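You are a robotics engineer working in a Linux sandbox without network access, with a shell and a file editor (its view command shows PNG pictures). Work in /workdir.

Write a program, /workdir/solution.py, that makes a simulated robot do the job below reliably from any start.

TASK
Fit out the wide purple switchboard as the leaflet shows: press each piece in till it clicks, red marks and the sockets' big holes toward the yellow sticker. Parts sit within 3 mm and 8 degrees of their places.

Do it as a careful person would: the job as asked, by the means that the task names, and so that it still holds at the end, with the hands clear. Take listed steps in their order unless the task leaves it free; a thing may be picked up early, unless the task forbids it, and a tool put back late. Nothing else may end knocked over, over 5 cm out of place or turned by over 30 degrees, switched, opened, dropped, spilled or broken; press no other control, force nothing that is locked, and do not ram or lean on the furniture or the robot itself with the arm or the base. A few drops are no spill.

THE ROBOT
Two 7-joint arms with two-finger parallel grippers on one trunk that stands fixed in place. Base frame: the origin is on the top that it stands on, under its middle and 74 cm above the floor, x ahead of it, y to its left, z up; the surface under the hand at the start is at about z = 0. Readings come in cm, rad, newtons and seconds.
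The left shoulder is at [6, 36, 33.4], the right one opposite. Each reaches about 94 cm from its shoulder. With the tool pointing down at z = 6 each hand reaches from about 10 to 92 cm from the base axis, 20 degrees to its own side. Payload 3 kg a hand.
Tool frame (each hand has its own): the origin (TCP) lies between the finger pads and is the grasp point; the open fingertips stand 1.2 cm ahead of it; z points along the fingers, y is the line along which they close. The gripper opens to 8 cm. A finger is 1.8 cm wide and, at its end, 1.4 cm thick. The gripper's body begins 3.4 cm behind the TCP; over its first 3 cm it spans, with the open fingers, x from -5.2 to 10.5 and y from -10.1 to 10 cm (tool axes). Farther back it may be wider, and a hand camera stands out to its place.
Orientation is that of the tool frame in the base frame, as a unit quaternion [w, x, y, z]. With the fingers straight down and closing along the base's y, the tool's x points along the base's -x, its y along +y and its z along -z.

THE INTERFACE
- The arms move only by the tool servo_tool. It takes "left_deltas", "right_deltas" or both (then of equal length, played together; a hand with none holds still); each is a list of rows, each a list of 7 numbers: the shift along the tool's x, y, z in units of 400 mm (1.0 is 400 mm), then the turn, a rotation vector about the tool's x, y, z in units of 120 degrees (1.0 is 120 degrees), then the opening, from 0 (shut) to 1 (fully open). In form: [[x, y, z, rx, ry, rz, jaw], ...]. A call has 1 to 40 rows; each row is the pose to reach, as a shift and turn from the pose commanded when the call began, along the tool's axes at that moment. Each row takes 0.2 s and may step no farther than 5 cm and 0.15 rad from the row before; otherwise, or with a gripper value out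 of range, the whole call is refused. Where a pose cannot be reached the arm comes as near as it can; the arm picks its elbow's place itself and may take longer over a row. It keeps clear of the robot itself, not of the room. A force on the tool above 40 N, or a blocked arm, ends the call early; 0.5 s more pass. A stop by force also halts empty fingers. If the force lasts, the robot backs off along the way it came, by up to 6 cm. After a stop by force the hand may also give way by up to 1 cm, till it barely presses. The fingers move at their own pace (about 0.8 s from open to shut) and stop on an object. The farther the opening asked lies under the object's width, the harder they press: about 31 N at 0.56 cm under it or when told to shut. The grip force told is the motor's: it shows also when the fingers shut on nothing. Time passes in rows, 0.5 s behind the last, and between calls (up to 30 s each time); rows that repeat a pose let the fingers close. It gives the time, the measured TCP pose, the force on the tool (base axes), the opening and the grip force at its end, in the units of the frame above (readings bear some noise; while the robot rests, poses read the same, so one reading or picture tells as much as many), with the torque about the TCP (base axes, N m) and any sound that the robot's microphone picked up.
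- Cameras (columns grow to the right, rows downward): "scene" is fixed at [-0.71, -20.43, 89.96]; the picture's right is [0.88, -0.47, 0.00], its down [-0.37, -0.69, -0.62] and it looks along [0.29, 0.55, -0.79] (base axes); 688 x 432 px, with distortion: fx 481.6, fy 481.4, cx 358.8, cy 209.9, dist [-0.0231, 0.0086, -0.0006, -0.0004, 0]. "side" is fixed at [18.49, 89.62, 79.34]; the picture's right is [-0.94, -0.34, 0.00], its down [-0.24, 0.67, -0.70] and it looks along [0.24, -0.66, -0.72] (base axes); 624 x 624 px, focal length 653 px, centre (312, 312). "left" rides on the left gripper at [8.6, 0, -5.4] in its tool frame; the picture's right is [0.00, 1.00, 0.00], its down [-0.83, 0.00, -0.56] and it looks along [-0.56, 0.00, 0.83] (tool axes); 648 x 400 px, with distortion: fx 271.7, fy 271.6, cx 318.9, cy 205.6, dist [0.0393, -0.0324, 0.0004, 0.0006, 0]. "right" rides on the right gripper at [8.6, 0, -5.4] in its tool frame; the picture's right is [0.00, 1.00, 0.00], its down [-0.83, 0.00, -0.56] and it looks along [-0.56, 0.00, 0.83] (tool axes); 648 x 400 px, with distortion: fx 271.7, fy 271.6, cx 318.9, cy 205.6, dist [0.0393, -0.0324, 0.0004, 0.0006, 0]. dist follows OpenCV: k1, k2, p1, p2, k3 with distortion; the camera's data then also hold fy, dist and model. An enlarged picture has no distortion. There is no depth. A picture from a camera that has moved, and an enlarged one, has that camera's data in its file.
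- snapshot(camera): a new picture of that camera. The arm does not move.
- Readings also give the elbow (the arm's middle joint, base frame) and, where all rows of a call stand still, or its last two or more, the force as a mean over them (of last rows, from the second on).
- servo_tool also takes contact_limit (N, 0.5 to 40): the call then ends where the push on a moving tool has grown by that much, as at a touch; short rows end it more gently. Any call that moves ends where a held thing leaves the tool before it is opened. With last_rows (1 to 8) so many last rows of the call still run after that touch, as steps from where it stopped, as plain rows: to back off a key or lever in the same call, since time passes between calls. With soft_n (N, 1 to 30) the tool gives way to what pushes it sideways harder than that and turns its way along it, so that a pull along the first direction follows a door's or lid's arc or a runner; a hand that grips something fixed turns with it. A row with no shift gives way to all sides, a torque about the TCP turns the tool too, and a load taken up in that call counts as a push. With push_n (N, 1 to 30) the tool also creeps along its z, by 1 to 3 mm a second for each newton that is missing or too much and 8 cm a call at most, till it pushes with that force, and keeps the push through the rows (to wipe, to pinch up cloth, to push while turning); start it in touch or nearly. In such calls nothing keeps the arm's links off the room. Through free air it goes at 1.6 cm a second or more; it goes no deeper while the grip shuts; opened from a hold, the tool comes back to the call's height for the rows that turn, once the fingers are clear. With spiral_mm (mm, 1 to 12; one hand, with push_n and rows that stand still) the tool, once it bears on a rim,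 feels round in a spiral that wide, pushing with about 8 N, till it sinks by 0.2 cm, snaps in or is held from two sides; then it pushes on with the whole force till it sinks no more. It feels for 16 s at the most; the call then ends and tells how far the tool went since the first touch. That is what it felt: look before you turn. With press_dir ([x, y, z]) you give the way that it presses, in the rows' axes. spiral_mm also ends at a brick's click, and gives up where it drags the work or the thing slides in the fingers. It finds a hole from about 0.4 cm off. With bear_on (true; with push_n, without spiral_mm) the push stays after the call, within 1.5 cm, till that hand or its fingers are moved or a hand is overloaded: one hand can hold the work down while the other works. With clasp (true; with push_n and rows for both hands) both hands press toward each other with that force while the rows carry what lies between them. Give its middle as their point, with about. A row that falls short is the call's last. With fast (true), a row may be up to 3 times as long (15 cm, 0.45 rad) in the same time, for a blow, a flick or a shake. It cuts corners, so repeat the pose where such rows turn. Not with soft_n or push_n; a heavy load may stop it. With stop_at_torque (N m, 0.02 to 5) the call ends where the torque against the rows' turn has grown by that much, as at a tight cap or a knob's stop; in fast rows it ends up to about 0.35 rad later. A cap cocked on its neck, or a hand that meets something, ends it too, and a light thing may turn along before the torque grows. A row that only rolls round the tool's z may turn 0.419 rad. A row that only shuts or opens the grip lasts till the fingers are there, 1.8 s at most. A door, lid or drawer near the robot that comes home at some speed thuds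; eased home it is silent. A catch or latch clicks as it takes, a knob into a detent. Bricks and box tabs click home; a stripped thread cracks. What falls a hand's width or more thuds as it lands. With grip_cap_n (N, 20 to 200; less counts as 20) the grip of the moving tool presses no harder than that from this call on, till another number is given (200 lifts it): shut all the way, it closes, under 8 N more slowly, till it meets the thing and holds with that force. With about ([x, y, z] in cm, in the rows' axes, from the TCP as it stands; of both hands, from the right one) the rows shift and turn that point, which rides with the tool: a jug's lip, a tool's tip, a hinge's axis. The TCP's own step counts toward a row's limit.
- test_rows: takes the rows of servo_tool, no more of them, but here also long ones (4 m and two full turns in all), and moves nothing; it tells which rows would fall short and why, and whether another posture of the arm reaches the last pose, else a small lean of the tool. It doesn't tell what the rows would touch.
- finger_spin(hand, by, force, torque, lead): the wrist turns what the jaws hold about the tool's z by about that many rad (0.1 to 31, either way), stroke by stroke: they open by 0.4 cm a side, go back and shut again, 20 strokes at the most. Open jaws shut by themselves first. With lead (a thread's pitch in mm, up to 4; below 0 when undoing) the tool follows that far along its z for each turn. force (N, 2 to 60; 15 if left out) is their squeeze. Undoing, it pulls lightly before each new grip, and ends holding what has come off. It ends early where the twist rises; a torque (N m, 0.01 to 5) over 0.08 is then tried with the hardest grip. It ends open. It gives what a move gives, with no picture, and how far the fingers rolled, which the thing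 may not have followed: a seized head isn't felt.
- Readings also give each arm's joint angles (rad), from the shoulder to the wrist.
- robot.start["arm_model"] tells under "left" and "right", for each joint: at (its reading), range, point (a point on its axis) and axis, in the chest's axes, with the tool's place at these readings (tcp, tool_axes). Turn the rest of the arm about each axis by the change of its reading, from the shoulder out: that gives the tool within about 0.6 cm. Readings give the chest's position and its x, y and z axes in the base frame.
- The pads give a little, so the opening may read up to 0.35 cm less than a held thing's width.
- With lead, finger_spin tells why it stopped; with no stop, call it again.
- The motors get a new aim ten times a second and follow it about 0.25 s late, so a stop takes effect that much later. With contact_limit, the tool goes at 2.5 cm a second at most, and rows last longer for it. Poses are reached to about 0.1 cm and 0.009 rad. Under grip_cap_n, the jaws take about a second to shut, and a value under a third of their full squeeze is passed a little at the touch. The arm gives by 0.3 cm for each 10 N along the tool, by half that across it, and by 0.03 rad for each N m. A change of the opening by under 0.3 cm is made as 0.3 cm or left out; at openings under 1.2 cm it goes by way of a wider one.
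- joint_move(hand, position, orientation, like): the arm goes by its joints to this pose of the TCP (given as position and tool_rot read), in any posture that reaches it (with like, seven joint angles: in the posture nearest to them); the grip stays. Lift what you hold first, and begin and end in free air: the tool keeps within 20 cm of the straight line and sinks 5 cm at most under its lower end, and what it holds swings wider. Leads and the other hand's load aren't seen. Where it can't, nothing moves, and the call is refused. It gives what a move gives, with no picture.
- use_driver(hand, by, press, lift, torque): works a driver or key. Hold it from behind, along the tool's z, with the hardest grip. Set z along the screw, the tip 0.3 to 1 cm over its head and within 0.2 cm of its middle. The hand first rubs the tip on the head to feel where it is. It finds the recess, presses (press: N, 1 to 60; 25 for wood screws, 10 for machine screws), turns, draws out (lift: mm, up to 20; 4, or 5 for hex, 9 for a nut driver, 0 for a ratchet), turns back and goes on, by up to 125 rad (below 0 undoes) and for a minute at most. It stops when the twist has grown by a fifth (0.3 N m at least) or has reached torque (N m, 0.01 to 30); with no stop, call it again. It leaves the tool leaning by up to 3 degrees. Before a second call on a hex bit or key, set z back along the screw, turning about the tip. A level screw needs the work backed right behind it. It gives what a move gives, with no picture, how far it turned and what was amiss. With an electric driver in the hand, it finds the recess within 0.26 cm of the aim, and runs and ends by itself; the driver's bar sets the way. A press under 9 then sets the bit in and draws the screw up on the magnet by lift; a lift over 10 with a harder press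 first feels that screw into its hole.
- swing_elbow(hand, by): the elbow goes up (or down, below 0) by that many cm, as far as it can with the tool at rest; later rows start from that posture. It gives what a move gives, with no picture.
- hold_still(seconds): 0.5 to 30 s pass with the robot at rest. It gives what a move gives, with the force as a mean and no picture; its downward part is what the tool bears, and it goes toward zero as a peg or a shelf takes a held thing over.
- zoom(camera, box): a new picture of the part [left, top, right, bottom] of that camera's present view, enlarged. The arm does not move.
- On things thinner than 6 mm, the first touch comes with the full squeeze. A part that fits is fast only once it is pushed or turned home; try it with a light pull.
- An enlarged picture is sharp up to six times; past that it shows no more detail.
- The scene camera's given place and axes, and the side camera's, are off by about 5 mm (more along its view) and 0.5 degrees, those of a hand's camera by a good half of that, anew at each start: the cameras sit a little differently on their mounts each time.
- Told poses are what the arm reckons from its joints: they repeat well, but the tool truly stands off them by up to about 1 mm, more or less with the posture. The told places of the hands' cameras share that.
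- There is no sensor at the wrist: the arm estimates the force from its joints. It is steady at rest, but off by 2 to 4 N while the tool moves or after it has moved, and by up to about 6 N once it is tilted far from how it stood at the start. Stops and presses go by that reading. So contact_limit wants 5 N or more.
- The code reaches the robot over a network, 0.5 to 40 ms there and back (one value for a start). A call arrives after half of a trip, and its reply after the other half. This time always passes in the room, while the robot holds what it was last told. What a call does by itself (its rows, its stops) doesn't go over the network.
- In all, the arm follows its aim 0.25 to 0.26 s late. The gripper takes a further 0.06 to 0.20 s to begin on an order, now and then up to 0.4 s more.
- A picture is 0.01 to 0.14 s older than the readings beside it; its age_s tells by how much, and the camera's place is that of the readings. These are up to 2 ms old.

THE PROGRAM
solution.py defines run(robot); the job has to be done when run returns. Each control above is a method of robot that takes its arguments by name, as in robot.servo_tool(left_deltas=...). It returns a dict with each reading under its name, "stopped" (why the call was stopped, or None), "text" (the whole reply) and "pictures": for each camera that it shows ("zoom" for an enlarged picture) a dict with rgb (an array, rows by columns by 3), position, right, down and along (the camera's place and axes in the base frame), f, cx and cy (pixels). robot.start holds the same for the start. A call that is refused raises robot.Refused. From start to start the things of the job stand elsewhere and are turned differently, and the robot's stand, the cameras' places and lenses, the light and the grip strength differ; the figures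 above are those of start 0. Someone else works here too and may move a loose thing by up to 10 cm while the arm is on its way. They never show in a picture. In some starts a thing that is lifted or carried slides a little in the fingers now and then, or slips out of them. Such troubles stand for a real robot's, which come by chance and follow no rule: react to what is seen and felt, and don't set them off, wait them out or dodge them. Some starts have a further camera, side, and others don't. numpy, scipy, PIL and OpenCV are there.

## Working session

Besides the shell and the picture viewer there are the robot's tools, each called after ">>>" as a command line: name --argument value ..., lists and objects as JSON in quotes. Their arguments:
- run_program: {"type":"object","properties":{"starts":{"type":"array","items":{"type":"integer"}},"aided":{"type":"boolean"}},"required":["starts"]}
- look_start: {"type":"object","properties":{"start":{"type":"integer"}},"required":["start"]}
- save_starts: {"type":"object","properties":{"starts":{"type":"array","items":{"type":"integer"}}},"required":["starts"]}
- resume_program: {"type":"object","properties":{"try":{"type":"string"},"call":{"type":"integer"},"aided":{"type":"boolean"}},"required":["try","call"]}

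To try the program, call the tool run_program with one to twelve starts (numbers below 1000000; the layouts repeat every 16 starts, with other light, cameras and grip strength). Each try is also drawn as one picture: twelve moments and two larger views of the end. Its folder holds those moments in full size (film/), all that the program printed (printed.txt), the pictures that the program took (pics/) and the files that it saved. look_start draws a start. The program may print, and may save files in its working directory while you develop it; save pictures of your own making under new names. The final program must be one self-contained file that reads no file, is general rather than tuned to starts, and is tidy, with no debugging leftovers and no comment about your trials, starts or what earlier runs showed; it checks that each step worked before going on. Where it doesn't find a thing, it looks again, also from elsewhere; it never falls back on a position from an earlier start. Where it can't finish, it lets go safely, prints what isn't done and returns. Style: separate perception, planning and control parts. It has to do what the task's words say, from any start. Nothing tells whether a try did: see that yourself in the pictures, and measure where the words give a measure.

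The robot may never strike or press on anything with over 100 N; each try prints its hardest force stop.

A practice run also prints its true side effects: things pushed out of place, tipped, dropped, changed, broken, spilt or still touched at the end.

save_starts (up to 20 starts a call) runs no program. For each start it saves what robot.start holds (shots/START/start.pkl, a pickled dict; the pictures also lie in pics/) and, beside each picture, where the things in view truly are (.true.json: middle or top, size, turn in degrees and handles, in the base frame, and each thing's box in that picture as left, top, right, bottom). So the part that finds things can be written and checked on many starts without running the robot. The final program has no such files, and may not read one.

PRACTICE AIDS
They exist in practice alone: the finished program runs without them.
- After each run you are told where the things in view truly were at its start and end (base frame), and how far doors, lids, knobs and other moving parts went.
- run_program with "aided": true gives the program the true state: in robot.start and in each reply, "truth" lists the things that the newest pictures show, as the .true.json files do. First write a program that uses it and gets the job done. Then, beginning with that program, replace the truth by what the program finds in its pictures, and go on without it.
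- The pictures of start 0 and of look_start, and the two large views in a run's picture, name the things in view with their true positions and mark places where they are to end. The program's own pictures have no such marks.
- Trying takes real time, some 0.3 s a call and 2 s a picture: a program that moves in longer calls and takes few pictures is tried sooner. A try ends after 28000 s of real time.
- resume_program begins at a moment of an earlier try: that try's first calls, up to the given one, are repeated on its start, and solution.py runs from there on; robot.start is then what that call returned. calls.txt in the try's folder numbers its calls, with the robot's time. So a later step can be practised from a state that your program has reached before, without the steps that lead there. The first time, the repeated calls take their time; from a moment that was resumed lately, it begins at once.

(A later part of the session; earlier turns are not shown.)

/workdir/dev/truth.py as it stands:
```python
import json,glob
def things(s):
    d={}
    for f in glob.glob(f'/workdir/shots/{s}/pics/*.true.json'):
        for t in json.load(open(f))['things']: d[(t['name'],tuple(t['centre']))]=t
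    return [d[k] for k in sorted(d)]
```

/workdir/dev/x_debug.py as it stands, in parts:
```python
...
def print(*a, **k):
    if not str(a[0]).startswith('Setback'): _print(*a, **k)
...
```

```bash
cd /workdir/runs/036_start23; ls z07[6-9]* z08[0-5]*; python3 -c "
from PIL import Image
import glob
fs=[f for f in sorted(glob.glob('z0*.jpg')) if 770<=int(f[1:5])<=824]
print(fs)
W=Image.new('RGB',(1600,750))
for k,f in enumerate(fs[:12]):
    i=Image.open(f); i.thumbnail((400,250)); W.paste(i,((k%4)*400,(k//4)*250))
W.save('/tmp/m.png')"; grep -n "knob" printed.txt calls.txt | head; cat /workdir/src/g_plan.py
```

```text
z0760.jpg
z0761.jpg
z0762.jpg
z0763.jpg
z0767.jpg
z0768.jpg
z0769.jpg
z0770.jpg
z0774.jpg
z0776.jpg
z0778.jpg
z0780.jpg
z0783.jpg
z0799.jpg
z0801.jpg
z0804.jpg
z0822.jpg
z0824.jpg
z0826.jpg
z0827.jpg
z0828.jpg
z0829.jpg
z0831.jpg
z0832.jpg
z0833.jpg
z0834.jpg
z0839.jpg
z0841.jpg
z0844.jpg
z0846.jpg
z0848.jpg
z0850.jpg
z0855.jpg
z0857.jpg
z0859.jpg
['z0770.jpg', 'z0774.jpg', 'z0776.jpg', 'z0778.jpg', 'z0780.jpg', 'z0783.jpg', 'z0799.jpg', 'z0801.jpg', 'z0804.jpg', 'z0822.jpg', 'z0824.jpg']
printed.txt:1:Stopping: the knob cannot be brought to its place.
printed.txt:2:Not fitted: knob, fuse.


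OTHER = {"left": "right", "right": "left"}
UNSEEN = Shape().solid((120, 0, 14), (200, 400, 28)).solid((117, 0, 50), (100, 400, 200)).boxes
WALL = Shape().solid((50, 0, 50), (100, 400, 200)).boxes
HAND = Solids([(np.eye(4), HAND_BOXES)])


class Room:
    """Tells how freely one arm moves while the other stands still."""

    def __init__(self, chains, name, idle_posture, world, without=()):
        self.name, self.chain = name, chains[name]
        other_tool, (self.other_balls,) = chains[OTHER[name]].forward(idle_posture)
        large = [(np.eye(4), FIXTURES), (other_tool, HAND_BOXES)] + world.large_things()
        if world.leaflets:
            large.append((pose(X * max(carry(leaflet, Y * LEAFLET_SIZE[1])[0] for leaflet in world.leaflets)), WALL))
        else:
            large.append((np.eye(4), UNSEEN))
        self.large = Solids([(frame, boxes[:len(FIXTURES)]) for frame, boxes in large])
        self.all = Solids(large + world.small_things(without))

    def hand_gap(self, tools, bulk):
        return Solids([(np.asarray(tools) @ offset, boxes) for offset, boxes in bulk]).gap(self.all)

    def arm_gap(self, postures):
        """For each posture the least room of the links, and that between the hand and the robot."""
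        tools, balls = self.chain.forward(postures)
        link, radius = self.chain.link, ARM_BALLS[:, 4]
        gaps = [(self.large.distances(balls[:, link > 2]).min(-1) - radius[link > 2]).min(-1)]
        other = np.broadcast_to(self.other_balls, balls.shape)
        for mine, those, theirs in ((link > 2, other, link >= 0), (link > 4, balls, link < 3)):
            between = np.linalg.norm(balls[:, mine, None] - those[:, None, theirs], axis=-1)
            gaps.append((between - radius[mine, None] - radius[theirs]).min((1, 2)))
            local = (those[:, theirs] - tools[:, None, :3, 3]) @ tools[:, :3, :3]
            gaps.append((HAND.distances(local).min(-1) - radius[theirs]).min(-1))
        return np.min(gaps, axis=0)

    def best_posture(self, tools, near):
        """A posture for the first pose from which the arm can go on through the others, and its cost."""
        track = []
        for tool in tools:
            postures = self.chain.postures(tool)
            postures = postures[self.chain.slack(postures) > 0.04]
            if not len(postures):
                return None, np.inf
            track.append(postures[cdist(track[-1], postures).argmin(1)] if track else postures[::len(postures) // 30 + 1])
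        track = np.array(track)
        stride = abs(np.diff(track, axis=0, prepend=track[:1])).max((0, 2))
        gap = self.arm_gap(track.reshape(-1, 7)).reshape(len(tools), -1).min(0)
        cost = (4 * np.maximum(0.3 - self.chain.slack(track).min(0), 0) + np.interp(gap, (1.2, 1.8, 4), (9, 1.3, 0)) + stride
                + 0.2 * abs(track[0] - near).max(1) + 0.15 * (track[-1][:, [2, 4]] ** 2).sum(1))
        cost[(gap < 1.2) | (stride > 1)] = np.inf
        return track[0, cost.argmin()], cost.min()

    def free_between(self, start, goal, bulk, hand_margin, arm_margin):
        steps = np.linspace(start, goal, int(abs(goal - start).max() / 0.06) + 2)
        tools = self.chain.forward(steps)[0]
        points = tools[:, :3, 3]
        way = unit(points[-1] - points[0])
        along = np.clip((points - points[0]) @ way, 0, np.linalg.norm(points[-1] - points[0]))
        return (np.linalg.norm(points - points[0] - along[:, None] * way, axis=1).max() < 18
                and points[:, 2].min() > points[[0, -1], 2].min() - 4
                and self.hand_gap(tools, bulk) >= hand_margin and self.arm_gap(steps).min() >= arm_margin)

    def paths(self, start, goal, bulk):
        """Lists of postures that lead to the goal along straight joint moves, the short ones first."""
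        hand_margin = min(2.5, self.hand_gap(self.chain.forward([start, goal])[0], bulk) - 0.3)
        arm_margin = min(2.5, self.arm_gap([start, goal]).min() - 0.3)

        def free(a, b):
            return self.free_between(a, b, bulk, hand_margin, arm_margin)

        if free(start, goal):
            yield [goal]
        random = np.random.default_rng(0)
        vias = start + random.uniform(0, 1, (500, 1)) * (goal - start)
        vias += random.normal(size=vias.shape) * random.uniform(0.05, 0.7, (500, 1))
        vias = vias[self.chain.slack(vias) > 0.06]
        vias = vias[self.arm_gap(vias) > arm_margin + 1]
        from_start, to_goal = [], []
        for via in sorted(vias, key=lambda via: np.linalg.norm(via - start) + np.linalg.norm(via - goal)):
            there, onward = free(start, via), free(via, goal)
            if there and onward:
                yield [via, goal]
            elif there or onward:
                (from_start if there else to_goal).append(via)
        pairs = sorted(itertools.product(from_start, to_goal), key=lambda pair: np.linalg.norm(pair[0] - pair[1]))
        yield from ([*pair, goal] for pair in pairs[:200] if free(*pair))


# ======================================================================================================
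# Planning: grasps and transfers
# ======================================================================================================

HOLD_DEPTH = 0.48      # how far ahead of the TCP the held point lies
LEAST_PURCHASE = 0.35  # with less of a part between the pads, they may squeeze it out
LEAST_ENTRY = 0.4      # how far a part has to be in its place before the fingers let go
HOVER = 3.0            # the length of the straight way in to a stop
TRAVEL_HEIGHT = 14.0
WORK_MIDDLE = np.array([32.0, 5, 0])


@dataclass(eq=False)
class Grasp:
    """A way to hold a part, in the part's frame. Leaning, skewed, off-centre and shallow ones are for cramped spots."""
    kind: Kind
    yaw: float
    pitch: float = 0.0      # round the line along which the fingers close; a half turn comes from behind
    roll: float = 0.0
    skew: float = 0.0
    offset: float = 0.0     # along the face that is held, from its middle
    shallow: float = 0.0    # how much nearer to the fingertips it is held
    by_foot: bool = False
    cost: float = 0.0

    @property
    def across(self):
        """The axis of the part along which the fingers close."""
        return int(abs(np.cos(self.yaw)) > 0.5)

    @property
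    def size(self):
        return self.kind.foot[0] if self.by_foot else self.kind.size

    @property
    def width(self):
        return self.size[self.across]

    @property
    def span(self):
        """The room that the part takes between the fingers as they come in."""
        return (self.width + 1.8 * np.sin(abs(self.skew))) / np.cos(self.skew)

    @property
    def fits(self):
        """Whether the part can be set into its place with it."""
        plain = -20 * DEG < self.pitch < 35 * DEG and not (self.roll or self.skew or self.offset or self.by_foot)
        return plain and (self.across == 1 or self.kind.size != NARROW)

    def seen_from(self, turn):
        point = rot(2, self.yaw) @ X * self.offset
        point[2] = self.kind.foot[1] if self.by_foot else self.kind.grip
        return inverse(pose(point, turn) @ pose(-Z * (HOLD_DEPTH + self.shallow)))

    def hold(self):
        """The part's pose in the tool's frame as the fingers come in."""
        return self.seen_from(downward(self.yaw + self.skew, self.pitch) @ rot(0, self.roll))

    def held(self):
        """And once they have squared it."""
        return self.seen_from(downward(self.yaw, self.pitch))

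    def purchase(self):
        """How far the two faces that are held reach in from the pads' rims; the less of the two."""
        centre, half = self.kind.shape.boxes[0 if self.by_foot or self.kind is KNOB else 1]
        along = span(1, 0.05) * self.size[1 - self.across] / 2 * (self.kind is not KNOB)
        faces = grid((-1, 1), along, centre[2] + span(1, 0.25) * half[2])[:, [1, 0, 2]] * (1, self.width / 2, 1)
        x, _, z = carry(self.hold @ level((0, 0, 0), self.yaw), faces).T
        return np.minimum(PAD_HALF - abs(x), PAD_FRONT - z).reshape(2, -1).max(1).min()

    @property
    def parting(self):
        """The opening that lets the part go free."""
        return self.kind.size[self.across] + 1

    def releases(self):
        """Poses about the origin in which the part can be let go on or just over the top: the one nearest to upright
        and, if it would not stand in that, the one nearest to lying on its side."""
        frames = []
        for tilt in np.arange(0, 155, 5) * DEG:
            frame = pose(turn=rot(2, self.yaw) @ rot(1, -np.sign(self.pitch) * tilt) @ rot(2, -self.yaw))
            frame = raised(frame, -lowest(frame, self.kind.shape.boxes))
            drop = max(0.3 - lowest(frame @ inverse(self.held), hand_boxes(FULL_OPENING)), 0)
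            if drop <= 0.3 + 0.8 * tilt:
                frames.append(raised(frame, drop))
        on_its_side = sorted(frames[1:], key=lambda frame: abs(frame[2, 2]))[:1]
        return frames[:1] + (on_its_side if frames and tilt_of(frames[0]) > self.kind.toppling else [])


class Pinch:
    """A hold on a stray part by whatever faces the fingers meet. It only serves to move the part as it lies."""
    width, purchase = 1.2, PAD_HALF

    def __init__(self, part, turn, lift):
        corners = carry(part.frame, part.kind.corners)
        across = (corners - part.middle) @ turn[:, 1]
        point = part.middle + lift * Z + (across.min() + across.max()) / 2 * turn[:, 1]
        self.hold = self.held = inverse(pose(point, turn) @ pose(-Z * HOLD_DEPTH)) @ part.frame
        self.span = np.ptp(across)
        self.parting = self.span + 1
        self.cost = self.span + 3 * lift + 3 * (np.pi - tilt_of(turn))
        self.releases = [pose((0.3 - corners[:, 2].min()) * Z - point * (1, 1, 0)) @ part.frame]


def pinches_of(part):
    pinches = [Pinch(part, downward(yaw * DEG, pitch * DEG), lift)
               for yaw, pitch, lift in itertools.product(range(0, 360, 15), range(-30, 46, 15), (0, 0.4, 0.8))]
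    return sorted((pinch for pinch in pinches if pinch.span < FULL_OPENING - 0.8), key=lambda pinch: pinch.cost)


def grasps_of(kind, frame=None):
    """The grasps of an upright part, or of a stray one at the frame, the plain ones first.
    Those of a stray one are the plainer the nearer to upright they can set it down."""
    stray, round_one = frame is not None, kind is KNOB
    skews = (0,) if stray or round_one else (0, -15, 15, -30, 30)
    rolls = (0, -8, 8, -16, 16) if stray else (0, -8, 8)
    insets = () if round_one else ((0.7, 2), (0.3, 3)) if stray else ((0.7, 2),)
    grasps = []
    for yaw, pitch in itertools.product(range(0, 360, 15 if round_one else 90), range(-180, 180, 15)):
        turn = (frame[:3, :3] if stray else np.eye(3)) @ downward(yaw * DEG, pitch * DEG)
        lean = (np.pi - tilt_of(turn)) / DEG
        if lean > 50:
            continue
        depths = (0, 0.25, 0.5, 0.72) if stray else (min(abs(pitch) / 60, 0.4),)
        for roll, skew, shallow, by_foot in itertools.product(rolls, skews, depths, {False, abs(pitch) >= 90}):
            cost = (lean / 20 + abs(roll) / 2.7 + abs(skew) / 4 + 12 * shallow ** 2 * stray
                    + max(pitch - 50, -30 - pitch, 0) / 3)
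            grasp = Grasp(kind, *np.radians([yaw, pitch, roll, skew]), 0, shallow, by_foot, cost)
            grasps.append(grasp)
            for side, (inset, more) in itertools.product((-1, 1), insets):
                grasps.append(replace(grasp, offset=side * (grasp.size[1 - grasp.across] / 2 - inset), cost=cost + more))
    return sorted((grasp for grasp in grasps if grasp.span < FULL_OPENING - 1.2), key=lambda grasp: grasp.cost)


GRASPS = {kind: grasps_of(kind) for kind in KINDS}
FITTING_GRASPS = {kind: [replace(grasp, cost=grasp.cost + 8 * abs(grasp.pitch)) for grasp in grasps if grasp.fits]
                  for kind, grasps in GRASPS.items()}


def bulk_of(opening, kind=None, hold=None):
    """The hand and what it holds, as pairs of a pose in the tool's frame and the boxes that ride on it."""
    hand = [(np.eye(4), hand_boxes(opening))]
    return hand + [(hold, kind.shape.boxes)] if kind else hand


@dataclass
class Stop:
    """A pose to work at. The arm travels to the posture above it, and the hand comes in by way of hover."""
    tool: np.ndarray
    hover: np.ndarray
    above: np.ndarray
    posture: np.ndarray
    opening: float
    cost: float


@dataclass
class Transfer:
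    """One part brought by one hand to a target: its place, or a spot from which it is easier to take.
    There is no pick if the part stands in its place already."""
    name: str
    part: Part
    grasp: Grasp
    idle: np.ndarray
    pick: Stop
    target: np.ndarray = None
    drop: Stop = None
    place: Place = None

    @property
    def cost(self):
        return self.grasp.cost + sum(stop.cost for stop in (self.pick, self.drop) if stop)


class Planner:
    """Chooses hand, grasp and postures. It avoids what has failed before."""

    def __init__(self, start, world):
        self.chains = {name: Chain(start, name) for name in OTHER}
        self.world = world
        self.failures = []    # pairs of a hand and a pose at which it had a setback
        self.pressed = []     # places in which a stray part was pressed as it stood

    def idle_posture(self, name, point=None):
        """Where the arm waits while the other works at the point: its shoulder's housings turned aside."""
        chain = self.chains[name]
        if point is None or np.linalg.norm((point - chain.shoulder)[:2]) > 30:
            point = WORK_MIDDLE
        return chain.folded_up(np.clip(np.arctan2(*(point - chain.shoulder)[1::-1]), -2, 2))

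    def fixed_things(self):
        return [(np.eye(4), FIXTURES[1:4])] + [(pose(chain.shoulder), FOOT) for chain in self.chains.values()]

    def room(self, name, idle, without=()):
        return Room(self.chains, name, idle, self.world, without)

    def viewpoint(self, point, postures):
        """The hand that best looks straight down from the point, its posture, and that of the other arm."""
        found = []
        for name, yaw in itertools.product(OTHER, np.arange(4) * np.pi / 2):
            idle = self.idle_posture(OTHER[name], point)
            room, turn = self.room(name, idle), downward(yaw, CAMERA_SLANT)
            tool = pose(point - turn @ CAMERA[:3, 3], turn)
            posture, cost = room.best_posture([tool], postures[name])
            if cost < np.inf and room.hand_gap(tool, bulk_of(FULL_OPENING)) > 2.5:
                found.append((cost + 2 * abs(np.sin(yaw)), name, posture, idle))
        return min(found, key=lambda entry: entry[0])[1:] if found else None

    def ways_in(self, room, tool):
        """Pairs of a hover pose and a pose above it, with what they cost."""
        point = tool[:3, 3]
        outward, inward = unit(np.array([point - room.chain.shoulder, WORK_MIDDLE - point]) * (1, 1, 0))
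        axis = -tool[:3, 2]
        backs = [(Z, Z, 0)] if axis[2] > 0.999 else [(axis, Z, 0), (Z, Z, 0.5)] + [(axis, axis, 0)] * bool(axis[2] > 0.6)
        for aside, (back, up, cost) in itertools.product((0 * Z, 6 * outward, 6 * inward, 12 * inward), backs):
            hover = pose(HOVER * back) @ tool
            rise = up * max(TRAVEL_HEIGHT - hover[2, 3], 1) / up[2]
            yield hover, pose(rise + aside) @ hover, cost + np.linalg.norm(aside) / 15

    def stop(self, room, kind, hold, frame, openings, near, margin=0.2, berth=-np.inf):
        """How the hand gets to hold the part at this frame, or None. It has to keep margin from the known things
        and berth from the clutter."""
        tool, best = frame @ inverse(hold), None
        gaps = [room.hand_gap(tool, bulk_of(opening)) for opening in openings]
        risks = [5 * max(0.4 - gap, 0) + 0.8 * index if gap >= margin else np.inf for index, gap in enumerate(gaps)]
        if min(risks) == np.inf or room.best_posture([tool], near)[1] == np.inf:
            return None
        opening = openings[np.argmin(risks)]
        empty, loaded = bulk_of(opening), bulk_of(opening, kind, hold)
        for hover, above, cost in self.ways_in(room, tool):
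            if best and best.cost < cost + 1.5:
                continue
            way = [between(hover, above, share) for share in (0, 0.2, 0.4, 0.6, 0.8, 1)]
            if min(room.hand_gap(between(tool, hover, 0.5), empty), room.hand_gap(way, loaded)) >= margin:
                posture, effort = room.best_posture([above, hover, tool], near)
                clutter = Solids([([tool, *way[:2]], hand_boxes(opening))]).distances(self.world.clutter).min(initial=9)
                cost += effort + 0.5 * max(3 - room.hand_gap(above, loaded), 0) + 6 * np.clip(1.5 - clutter, 0, 1.5)
                if clutter > berth and cost < (best.cost if best else np.inf):
                    best = Stop(tool, hover, above, posture, opening, cost)
        if best:
            best.cost += min(risks) + 6 * sum(
                name == room.name and np.all(np.less(apart(where, tool), (3, 0.2))) for name, where in self.failures)
        return best

    def pick(self, room, idle, part, grasp, near):
        stop = self.stop(room, part.kind, grasp.hold, part.frame, (grasp.span + 1.2, grasp.span + 0.7), near)
        return stop and Transfer(room.name, part, grasp, idle, stop)

    def picks(self, part, postures, grasps, without=(), place=None):
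        """The ways to take the part with these grasps, and on to the place, leaving out those far worse than the best."""
        idles = {name: self.idle_posture(OTHER[name], part.frame[:3, 3]) for name in OTHER}
        rooms = [self.room(name, idle, (part, *without)) for name, idle in idles.items()]
        found = []
        for grasp, room in ((grasp, room) for grasp in grasps if grasp.purchase > LEAST_PURCHASE for room in rooms):
            if grasp.cost > 0.1 and grasp.cost + 0.5 > min((pick.cost for pick in found), default=np.inf):
                break
            pick = self.pick(room, idles[room.name], part, grasp, postures[room.name])
            if pick:
                found += self.set_in(pick, place) if place else [pick]
        return sorted(found, key=lambda pick: pick.cost)

    def set_in(self, pick, place):
        """The ways to go on from the pick and set the part into the place."""
        kind, room = place.kind, self.room(pick.name, pick.idle, (pick.part,))
        for target in place.targets():
            entered = self.world.board @ raised(target, kind.sink - LEAST_ENTRY + 0.1)
            stop = self.stop(room, kind, pick.grasp.hold, entered, [pick.grasp.width + 0.6], pick.pick.posture, 0)
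            if stop:
                yield replace(pick, target=target, drop=stop, place=place)

    def entry_depth(self, transfer, hold):
        """How far the fingers can take the part into its place."""
        sink, room = transfer.part.kind.sink, self.room(transfer.name, transfer.idle, (transfer.part,))
        for depth in np.arange(sink - 0.3, LEAST_ENTRY, -0.04):
            tool = self.world.board @ raised(transfer.target, sink - depth) @ inverse(hold)
            if room.hand_gap(tool, bulk_of(transfer.drop.opening)) > 0.08:
                return depth
        return LEAST_ENTRY

    def put_down(self, pick, frame):
        """The way to go on from the pick and set the part down on the top, if the hand can."""
        room = self.room(pick.name, pick.idle, (pick.part,))
        stop = self.stop(room, pick.part.kind, pick.grasp.held, frame, [pick.grasp.parting], pick.pick.posture, berth=1.5)
        return stop and replace(pick, target=frame, drop=stop)

    def direct(self, part, place, postures):
        return self.picks(part, postures, FITTING_GRASPS[part.kind], place=place)

    def free_spots(self, part):
        """Bare spots on the top between the arms, the roomy and handy ones first."""
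        spots = grid(np.arange(18, 46, 3), span(33, 3), [1.0])
        spots = spots[abs(spots[:, 1] - self.world.board[1, 3]) < 32]
        room = Solids(self.world.large_things() + self.world.small_things((part,))).distances(spots).min(-1)
        room = np.minimum(room, cdist(spots[:, :2], self.world.clutter[:, :2]).min(1, initial=99))
        order = np.argsort(0.5 * np.maximum(8 - room, 0) + np.linalg.norm(spots - WORK_MIDDLE, axis=1) / 15)
        chosen = []
        for spot in spots[order][room[order] > 4.2] * (1, 1, 0):
            if all(np.linalg.norm(spot - other) > 5 for other in chosen):
                chosen.append(spot)
        return chosen

    def by_way_of_the_top(self, part, place, postures):
        """The best way to move the part to a spot from which it can go to its place, and the cost of both legs."""
        picks = self.picks(part, postures, GRASPS[part.kind])[:6]
        best, least, lying = None, np.inf, part.frame
        for count, spot in enumerate(self.free_spots(part)[:10] if picks else []):
            if count >= 2 and best:
                break
            for yaw in yaw_of(self.world.board) + np.arange(8 if part.kind.marked else 4) * np.pi / 4:
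                part.frame = level(spot, yaw)
                onward = min((way.cost for way in self.direct(part, place, postures)), default=np.inf)
                for pick, half_turns in itertools.product(picks, range(1 if part.kind.marked else 2)):
                    way = pick.cost + onward + 0.5 < least and self.put_down(pick, level(spot, yaw + np.pi * half_turns))
                    if way and way.cost + onward < least:
                        best, least = way, way.cost + onward
        part.frame = lying
        return best, least

    def clearing(self, part, postures):
        """A transfer that takes away a neighbour which keeps the fingers from the part."""
        near = [other for other in self.world.loose
                if other is not part and not other.stray and apart(other.frame, part.frame)[0] < 14]
        if self.picks(part, postures, grasps_of(part.kind, part.frame) if part.stray else GRASPS[part.kind], near):
            for other in sorted(near, key=lambda other: apart(other.frame, part.frame)[0]):
                own_place = next(place for place in PLACES[::-1] if place.kind is other.kind)
                way, _ = self.by_way_of_the_top(other, own_place, postures)
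                if way:
                    return way
        return None

    def transfer(self, place, postures, working):
        """The next transfer toward filling the place; working is the hand that moved last."""
        parts = [part for part in self.world.loose if part.kind is place.kind and not part.stray]
        ways = [(way, way.cost + (way.name != working)) for part in parts for way in self.direct(part, place, postures)]
        for part in sorted(parts, key=lambda part: np.linalg.norm(part.frame[:3, 3] - WORK_MIDDLE)):
            if min((cost for _, cost in ways), default=np.inf) > 7 and not any(way and not way.place for way, _ in ways):
                way, cost = self.by_way_of_the_top(part, place, postures)
                ways.append((way, cost + 2))
        way = min(ways, key=lambda entry: entry[1], default=(None,))[0]
        return way or first(self.clearing(part, postures) for part in parts)

    def renewed(self, transfer, near):
        """The same transfer for the world as it is now known, or None if it cannot be done any more."""
        room = self.room(transfer.name, transfer.idle, (transfer.part,))
        pick = self.pick(room, transfer.idle, transfer.part, transfer.grasp, near)
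        return pick and self.onward(replace(transfer, pick=pick.pick))

    def onward(self, transfer):
        """The transfer with its second half planned anew, or None."""
        if transfer.place:
            return min(self.set_in(transfer, transfer.place), key=lambda way: way.cost, default=None)
        return self.put_down(transfer, transfer.target)

    def aside(self, transfer):
        """The best way to put the held part down anywhere, upright or ready to be stood up; or None."""
        transfer, best, least = replace(transfer, place=None), None, np.inf
        for count, spot in enumerate(self.free_spots(transfer.part)[:12]):
            if count >= 2 and least < 12:
                break
            for release, yaw in itertools.product(transfer.grasp.releases, np.arange(8) * np.pi / 4):
                way = self.put_down(transfer, level(spot, yaw) @ release)
                cost = way.drop.cost + self.cost_to_come(way) if way else np.inf
                if cost < least:
                    best, least = way, cost
        return best

    def cost_to_come(self, way):
        """What it costs to take the part up again, if it is let go too far from upright to stand."""
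        kind, tilt = way.part.kind, tilt_of(way.target)
        if tilt < kind.toppling:
            return 0.0
        topple = turned(unit(np.cross(Z, way.target[:3, 2])) * max(np.pi / 2 - tilt, 0))
        frame = pose(way.target[:3, 3], topple @ way.target[:3, :3])
        fallen = Part(kind, raised(frame, -lowest(frame, kind.shape.boxes)))
        postures = {name: self.idle_posture(name) for name in OTHER}
        picks = self.picks(fallen, postures, grasps_of(kind, fallen.frame), (way.part,))
        return picks[0].cost if picks else 99.0

    def pressing(self, part, postures):
        """If the stray part stands in an open place of its kind, the right way round: how to press it home there."""
        places = [place for place in self.world.open_places() if place.kind is part.kind and self.pressed.count(place) < 2]
        for place, target in ((place, target) for place in places for target in place.targets()):
            if stands_in(part.kind, self.world.board @ target, part.frame):
                ways = []
                for name, grasp in itertools.product(OTHER, FITTING_GRASPS[part.kind]):
                    idle = self.idle_posture(OTHER[name], part.frame[:3, 3])
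                    stop = self.stop(self.room(name, idle, (part,)), part.kind, grasp.hold,
                                     self.world.board @ raised(target, part.kind.sink), [grasp.width + 0.6], postures[name], 0)
                    ways += [Transfer(name, part, grasp, idle, None, target, stop, place)] if stop else []
                return min(ways, key=lambda way: way.cost, default=None)
        return None

    def rescue(self, part, postures):
        """A transfer that presses a stray part home, or brings it onto the top, upright or nearer to it; or None."""
        picks = (pick for grasps in (grasps_of(part.kind, part.frame), pinches_of(part))
                 for pick in self.picks(part, postures, grasps))
        return self.pressing(part, postures) or first(map(self.aside, picks)) or self.clearing(part, postures)

    def next_transfer(self, places, postures, working):
        """What to do next toward filling the places, stray parts first; or None."""
        rescues = (self.rescue(part, postures) for part in self.world.loose if part.stray)
        transfers = (self.transfer(place, postures, working) for place in places)
        return first(itertools.chain(rescues, transfers))
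```

View /tmp/m.png

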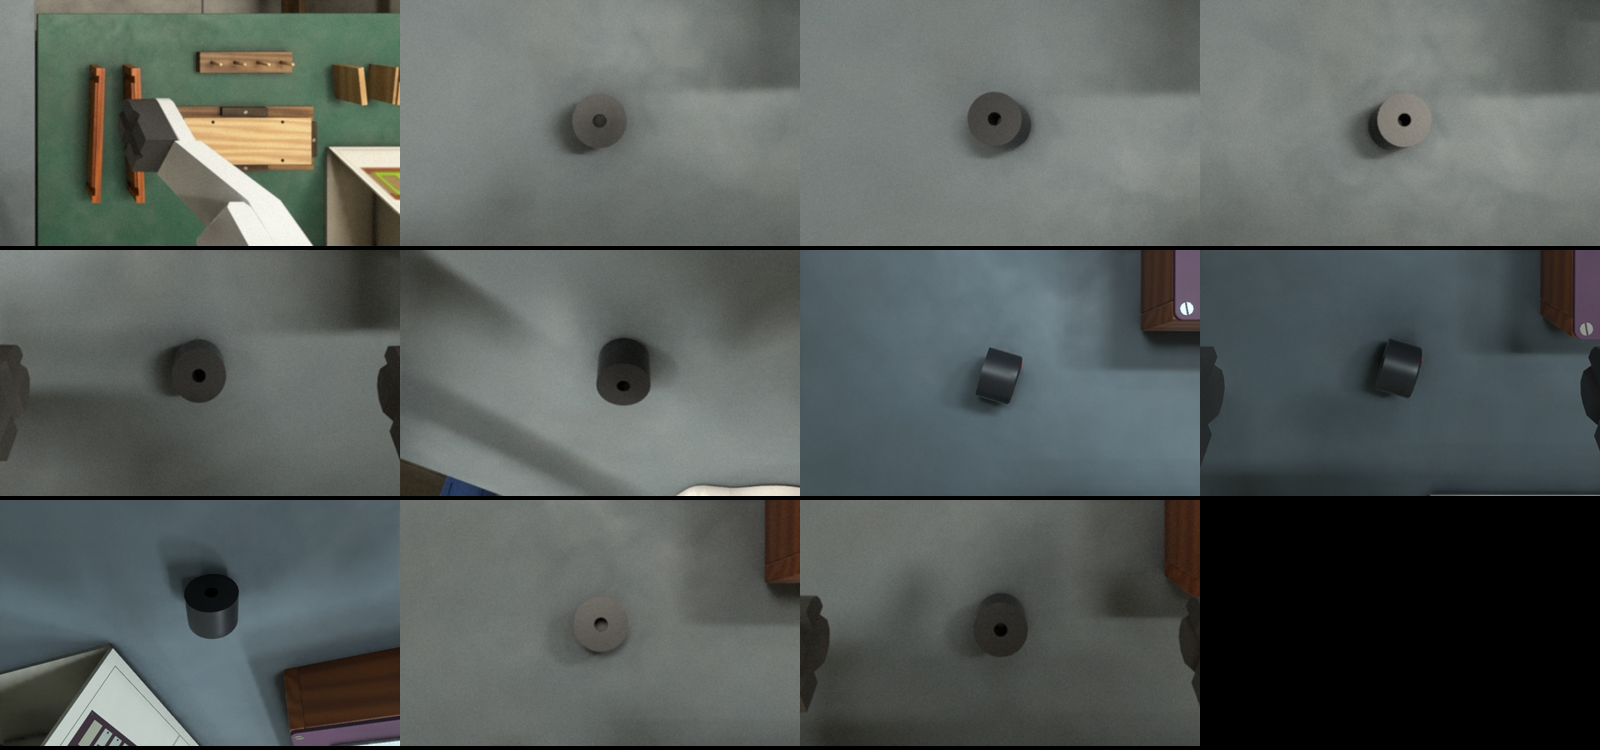

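```bash
cd /workdir/runs/036_start23; python3 -c "
from PIL import Image
import glob
fs=[f for f in sorted(glob.glob('z*.jpg')) if 842<=int(f[1:5])<=850 or 995<=int(f[1:5])<=1002]
print(fs)
W=Image.new('RGB',(1600,500))
for k,f in enumerate(fs[:8]):
    i=Image.open(f); i.thumbnail((400,250)); W.paste(i,((k%4)*400,(k//4)*250))
W.save('/tmp/m.png')"; cat /workdir/src/d_edges.py; cat /workdir/dev/lib.py; grep -h "part_astray knob" ../0[23]*/debug.txt | wc -l
```

```text
['z0844.jpg', 'z0846.jpg', 'z0848.jpg', 'z0850.jpg', 'z0995.jpg', 'z0996.jpg', 'z1000.jpg', 'z1002.jpg']

# ======================================================================================================
# Perception: fitting a shape's edges to pictures
# ======================================================================================================

class View:
    """A picture and the camera that took it; mount corrects the told camera pose in its own frame."""

    def __init__(self, picture, mount=np.eye(4)):
        self.rgb = picture["rgb"].astype(np.float32)
        self.size = np.array(self.rgb.shape[1::-1])
        left, _, right = np.linalg.svd(np.array([picture["right"], picture["down"], picture["along"]]).T)
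        self.told = pose(picture["position"], left @ right)
        self.focal = np.array([picture["f"], picture.get("fy", picture["f"])], float)
        self.middle = np.array([picture["cx"], picture["cy"]]) - 0.5
        self.lens = picture.get("dist")
        self.remount(mount)

    def remount(self, mount):
        self.frame = self.told @ mount
        self.eye = self.frame[:3, 3]

    def depth(self, points):
        return (points - self.eye) @ self.frame[:3, 2]

    def project(self, points):
        local = (points - self.eye) @ self.frame[:3, :3]
        flat = local[..., :2] / np.maximum(local[..., 2:], 1e-3)
        if self.lens is not None:
            k1, k2, p1, p2, k3 = self.lens
            x, y = flat[..., 0], flat[..., 1]
            r = np.minimum(x * x + y * y, 2.5)
            bend = np.stack([2 * p1 * x * y + p2 * (r + 2 * x * x), p1 * (r + 2 * y * y) + 2 * p2 * x * y], -1)
            flat = flat * (1 + r * (k1 + r * (k2 + r * k3)))[..., None] + bend
        return flat * self.focal + self.middle

    def shows(self, points, border=3):
        pixels = self.project(points)
        return ((pixels >= border) & (pixels <= self.size - 1 - border)).all(-1) & (self.depth(points) > 1)

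    def at(self, pixels, image=None):
        """Interpolated values at pixels of shape (rows, columns, 2)."""
        image = self.rgb if image is None else image
        return cv2.remap(image, pixels.astype(np.float32), None, cv2.INTER_LINEAR, borderMode=cv2.BORDER_REPLICATE)

    def colour(self, points):
        return self.at(self.project(np.atleast_2d(points))[None])[0]

    def slopes(self, blur):
        """Colour gradients along columns and rows, scaled to the relative step of a sharp edge."""
        smooth = cv2.GaussianBlur(self.rgb, (0, 0), blur)
        scale = 2.5 * np.hypot(blur, 0.8) / (smooth.mean(2, keepdims=True) + 20)
        return [cv2.Sobel(smooth, cv2.CV_32F, *order, scale=1 / 8) * scale for order in ((1, 0), (0, 1))]


def hidden(points, eye, frame, boxes, grow):
    """Which of the points lie behind which of the boxes that ride on frame, as seen from eye."""
    back = inverse(frame)
    start, rays = carry(back, eye), carry(back, points) - carry(back, eye)
    rays = np.where(abs(rays) < 1e-9, 1e-9, rays)[:, None]
    ends = [(boxes[:, 0] + side * (boxes[:, 1] + grow) - start) / rays for side in (-1, 1)]
    enter, leave = np.minimum(*ends).max(-1), np.maximum(*ends).min(-1)
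    return (enter < leave) & (enter < 1) & (leave > 0)


class Outline:
    """The samples of a shape's edges that one view can see, in the shape's frame."""

    def __init__(self, shape, frame, view, screens=()):
        eye = carry(inverse(frame), view.eye)
        point, along, one, other, tint = (shape.edges[:, 3 * i:3 * i + 3] for i in range(5))
        radius, printed, weight, owner = shape.edges[:, 15:].T
        out = unit(np.cross(along, point - eye))
        out *= np.where((out * np.where(printed[:, None], one, one + other)).sum(1) < 0, -1, 1)[:, None]
        point = point + radius[:, None] * out
        rim = ((out * one).sum(1) >= 0) & ((out * other).sum(1) >= 0)
        keep = np.where(printed, ((eye - point) * other).sum(1) > 0, rim)
        if len(shape.boxes):
            behind = hidden(point, eye, np.eye(4), shape.boxes, -0.06)
            keep &= ~(behind & (owner[:, None] != np.arange(len(shape.boxes)))).any(1)
        for screen_frame, boxes in screens:
            keep &= ~hidden(carry(frame, point), view.eye, screen_frame, boxes, 0.08).any(1)
        self.view, self.all = view, weight[keep].sum()
        keep &= view.shows(carry(frame, point))
        self.points, self.tint, self.weight = point[keep], tint[keep], weight[keep]
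        world = carry(frame, self.points)
        self.pixels = view.project(world)
        self.tangent = unit(view.project(carry(frame, self.points + 0.01 * along[keep])) - self.pixels)
        outward = view.project(carry(frame, self.points + 0.01 * out[keep])) - self.pixels
        self.normal = self.tangent[:, ::-1] * (1, -1)
        self.normal *= np.sign((self.normal * outward).sum(1))[:, None]
        self.scale = view.focal[0] / view.depth(world)

    def strength(self, step):
        """0 to 1 for colour steps (samples on the last axis but one) taken outward across the edge."""
        size = np.linalg.norm(step, axis=-1)
        return size / (size + 0.15) * np.where((step * self.tint).sum(-1) <= 0, 1, 0.35)

    def measure(self, reach):
        """Offsets in pixels to the likeliest edge within reach (cm) of each sample, and their strengths."""
        width = np.maximum(reach * self.scale, 1.5)
        steps = span(np.ceil(width.max()) + 3, 0.5)
        lines = self.pixels + steps[:, None, None] * self.normal
        profile = np.mean([self.view.at(lines + side * self.tangent) for side in range(-2, 3)], axis=0)
        slope = gaussian_filter1d(profile, 1.6, axis=0, order=1) * 2
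        size = np.linalg.norm(slope, axis=-1)
        strength = self.strength(slope * 3 / (profile.mean(-1, keepdims=True) + 20))
        peaks = (size >= np.roll(size, 1, 0)) & (size > np.roll(size, -1, 0)) & (abs(steps[:, None]) <= width)
        best = (peaks * strength ** 2 * np.exp(-0.5 * (steps[:, None] / width) ** 2)).argmax(0)
        index = np.arange(len(best))
        before, here, after = size[best - 1, index], size[best, index], size[(best + 1) % len(steps), index]
        offset = steps[best] + 0.25 * (before - after) / np.minimum(before - 2 * here + after, -1e-6)
        found = peaks[best, index]
        return offset * found, strength[best, index] * found


@dataclass
class Fit:
    frame: np.ndarray
    support: float      # share of the visible edges that the pictures confirm
    seen: float         # number of samples that they confirm
    spread: np.ndarray  # covariance of shift and turn


def displaced(frame, change, axes):
    """The frame shifted by change[:3] and turned about its origin by change[3:], both along axes."""
    return pose(frame[:3, 3] + axes @ change[:3], turned(axes @ change[3:]) @ frame[:3, :3])


def refine(shape, frame, views, doubt, reaches, screens=(), axes=np.eye(3), prior=None, slack=0.025):
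    """Draws the shape onto the edges near it. doubt is how far shift and turn may leave the prior,
    and slack how far an edge may lie off and still count."""
    prior = frame if prior is None else prior
    stiffness = np.diag(1 / np.square(doubt))
    fit = Fit(frame, 0.0, 0.0, np.linalg.inv(stiffness))
    for reach in reaches:
        outlines = [outline for outline in (Outline(shape, frame, view, screens) for view in views)
                    if len(outline.points)]
        if not outlines:
            return fit
        rows, offsets, strengths, weights, scales = [], [], [], [], []
        for outline in outlines:
            nudged = [outline.view.project(carry(displaced(frame, 1e-4 * e, axes), outline.points)) for e in np.eye(6)]
            rows.append(((np.array(nudged) - outline.pixels) * outline.normal).sum(-1).T / 1e-4)
            offset, strength = outline.measure(reach)
            offsets.append(offset), strengths.append(strength)
            weights.append(outline.weight), scales.append(outline.scale)
        rows, offset, strength, weight, scale = map(np.concatenate, (rows, offsets, strengths, weights, scales))
        noise = np.hypot(0.9, slack * scale) / 3
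        drift = np.r_[axes.T @ (frame[:3, 3] - prior[:3, 3]), axes.T @ rotvec(frame[:3, :3] @ prior[:3, :3].T)]
        change = np.zeros(6)
        for share in (1, 0.5, 0.3, 0.2, 0.2):
            miss = offset - rows @ change
            trust = weight * strength ** 2 / (1 + (miss / np.maximum(share * reach * scale, noise)) ** 2) ** 2
            normal = rows.T * (0.25 * trust / noise ** 2)
            spread = np.linalg.inv(normal @ rows + stiffness)
            change = spread @ (normal @ offset - stiffness @ drift)
        frame = displaced(frame, change, axes)
        agrees = weight * np.clip(2 * strength - 0.3, 0, 1) * (abs(offset - rows @ change) < 3 * noise)
        fit = Fit(frame, agrees.sum() / weight.sum(), agrees.sum(), spread)
    return fit


def sweep(shape, frames, shifts, views, step, screens=(), keep=4):
    """The best few of the poses made by moving each of the frames by each of the shifts, step apart."""
    slopes = [view.slopes(np.clip(0.5 * step * view.focal[0] / max(view.depth(frames[0][:3, 3]), 5), 1, 8))
              for view in views]
    ranked = []
    for frame in frames:
        total, count = np.zeros(len(shifts)), 1e-6
        for view, (by_column, by_row) in zip(views, slopes):
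            outline = Outline(shape, frame, view, screens)
            if len(outline.points):
                pixels = view.project(carry(frame, outline.points) + shifts[:, None])
                du, dv = view.at(pixels, by_column), view.at(pixels, by_row)
                across = du * outline.normal[:, :1] + dv * outline.normal[:, 1:]
                aligned = (across ** 2).sum(-1) / ((du ** 2 + dv ** 2).sum(-1) + 1e-9)
                inside = ((pixels >= 0) & (pixels < view.size)).all(-1)
                total += (outline.strength(across) * aligned ** 2 * inside) @ outline.weight
                count += outline.weight.sum()
        ranked += [(total[i] / max(count, 15), shifts[i], frame) for i in np.argsort(-total)[:12]]
    best = []
    for _, shift, frame in sorted(ranked, key=lambda entry: -entry[0]):
        frame = pose(shift) @ frame
        if all(distance > 2.1 * step or angle > 12 * DEG for distance, angle in (apart(frame, other) for other in best)):
            best.append(frame)
        if len(best) == keep:
            break
    return best

import glob,pickle,json,sys,time,os
for _f in sorted(glob.glob('/workdir/src/*.py')): exec(compile(open(_f).read(),_f,'exec'),globals())
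np.set_printoptions(precision=3,suppress=True,linewidth=170)
def load(run,name):
    d=dict(pickle.load(open(f'/workdir/runs/{run}/log.pkl','rb'))[name]); d['rgb']=cv2.imread(f'/workdir/runs/{run}/{name}.png')[...,::-1]; return d
def loadpic(path):
    d={k:np.array(v) if isinstance(v,list) else v for k,v in json.load(open(path+'.json')).items()}; d['rgb']=cv2.imread(path+'.png')[...,::-1]; return d
def draw(view,items,path=None,gain=1.):
    im=np.clip(view.rgb[...,::-1]*gain,0,255).astype(np.uint8).copy()
    for it in items:
        o=Outline(it[0],it[1],view,it[2] if len(it)>2 else ())
        if not len(o.points): continue
        off,st=o.measure(.04)
        for u,f,s in zip(o.pixels,off,st):
            cv2.circle(im,(int(round(u[0]*16)),int(round(u[1]*16))),20,(0,255,0) if s>.3 and abs(f)<1 else (0,255,255) if s>.3 else (0,0,255),-1,cv2.LINE_AA,4)
    if path: cv2.imwrite(path,im)
    return im
def desc(F): return f'{F[:3,3]} yaw {yaw_of(F)/DEG:.2f} tilt {tilt_of(F)/DEG:.2f}'
CAM=CAMERA
from truth import things
NAMES={'blue fuse':FUSE,'clip-in blank':BLANK,'clip-in socket':SOCKET,'clip-in switch':SWITCH,'fan regulator':REGULATOR,'fuse holder':HOLDER,'neon indicator':NEON,'regulator knob':KNOB}
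def start_of(s): return pickle.load(open(f'/workdir/shots/{s}/start.pkl','rb'))
def leaflet_at(x,y,yaw): return level((x,y,0),yaw*DEG)@pose(-Y*9.65,rot(0,LEAFLET_SLOPE))
def true_world(s):
    w=World()
    for t in things(s):
        c=t['centre']
        if t['name'] in NAMES: w.loose.append(Part(NAMES[t['name']],level((*c[:2],0),t['yaw']*DEG)))
        elif t['name']=='wide purple switchboard': w.board=level((*c[:2],5),t['yaw']*DEG)
        elif t['name']=='switchboard leaflet': w.leaflets=[leaflet_at(*c[:2],t['yaw']),leaflet_at(c[0],c[1]-60,-90)]
    if not w.leaflets: w.leaflets=[leaflet_at(56.9,9.5,-90),leaflet_at(56.9,-50.5,-90)]
    return w
def survey_views(run,k):
    log=pickle.load(open(f'{run}/log.pkl','rb')); vs=[]
    for i in range(4):
        d=log[f'v{k}_{i}']; T=d['told']
        vs.append(View(dict(rgb=cv2.imread(f'{run}/v{k}_{i}.png')[...,::-1],position=T[:3,3],right=T[:3,0],down=T[:3,1],along=T[:3,2],f=d['focal'][0],fy=d['focal'][1],cx=d['middle'][0]+.5,cy=d['middle'][1]+.5),d['mount']))
    return vs,[(d['tool'],finger_boxes(d['opening']))]
def zview(run,n):
    run=run if run.startswith('/') else '/workdir/runs/'+run
    d=pickle.load(open(f'{run}/views.pkl','rb'))[f'z{n:04d}']; T=d['told']
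    v=View(dict(rgb=cv2.imread(f'{run}/z{n:04d}.jpg')[...,::-1],position=T[:3,3],right=T[:3,0],down=T[:3,1],along=T[:3,2],f=d['focal'][0],fy=d['focal'][1],cx=d['middle'][0]+.5,cy=d['middle'][1]+.5),d['mount'])
    v.tool,v.opening,v.mount=d['tool'],d['opening'],d['mount']
    return v
def big(view,items,box,k,path,gain=1.3):
    x0,y0,x1,y1=box
    im=cv2.resize(np.clip(view.rgb[y0:y1,x0:x1,::-1]*gain,0,255).astype(np.uint8),None,fx=k,fy=k,interpolation=cv2.INTER_CUBIC)
    for (shape,frame),col in zip(items,((0,255,0),(0,0,255),(255,255,0))):
        for u in Outline(shape,frame,view).pixels:
            u=(u-(x0,y0)+.5)*k-.5; cv2.circle(im,(int(round(u[0]*16)),int(round(u[1]*16))),24,col,-1,cv2.LINE_AA,4)
    cv2.imwrite(path,im)
import re
def events(run,what):
    """(call, kind, place, line) for log lines that hold what"""
    kind=place=None; out=[]
    for line in open(f'/workdir/runs/{run}/debug.txt'):
        m=re.search(r'=========== (.*?) (\(.*?\))',line)
        if m: kind=[k for k in KINDS if k.name==m[1]][0]; place=[p for p in PLACES if str(p.point[:2])[:-1] in m[2] and p.kind is kind][0]
        if what in line: out.append((int(line[1:5]),kind,place,line))
    return out
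def logged(line):
    m=re.search(r'\[([-\d. ]+)\] y([-\d.]+) t',line[22:]); return level(np.array(m[1].split(),float),float(m[2])*DEG)
76
```

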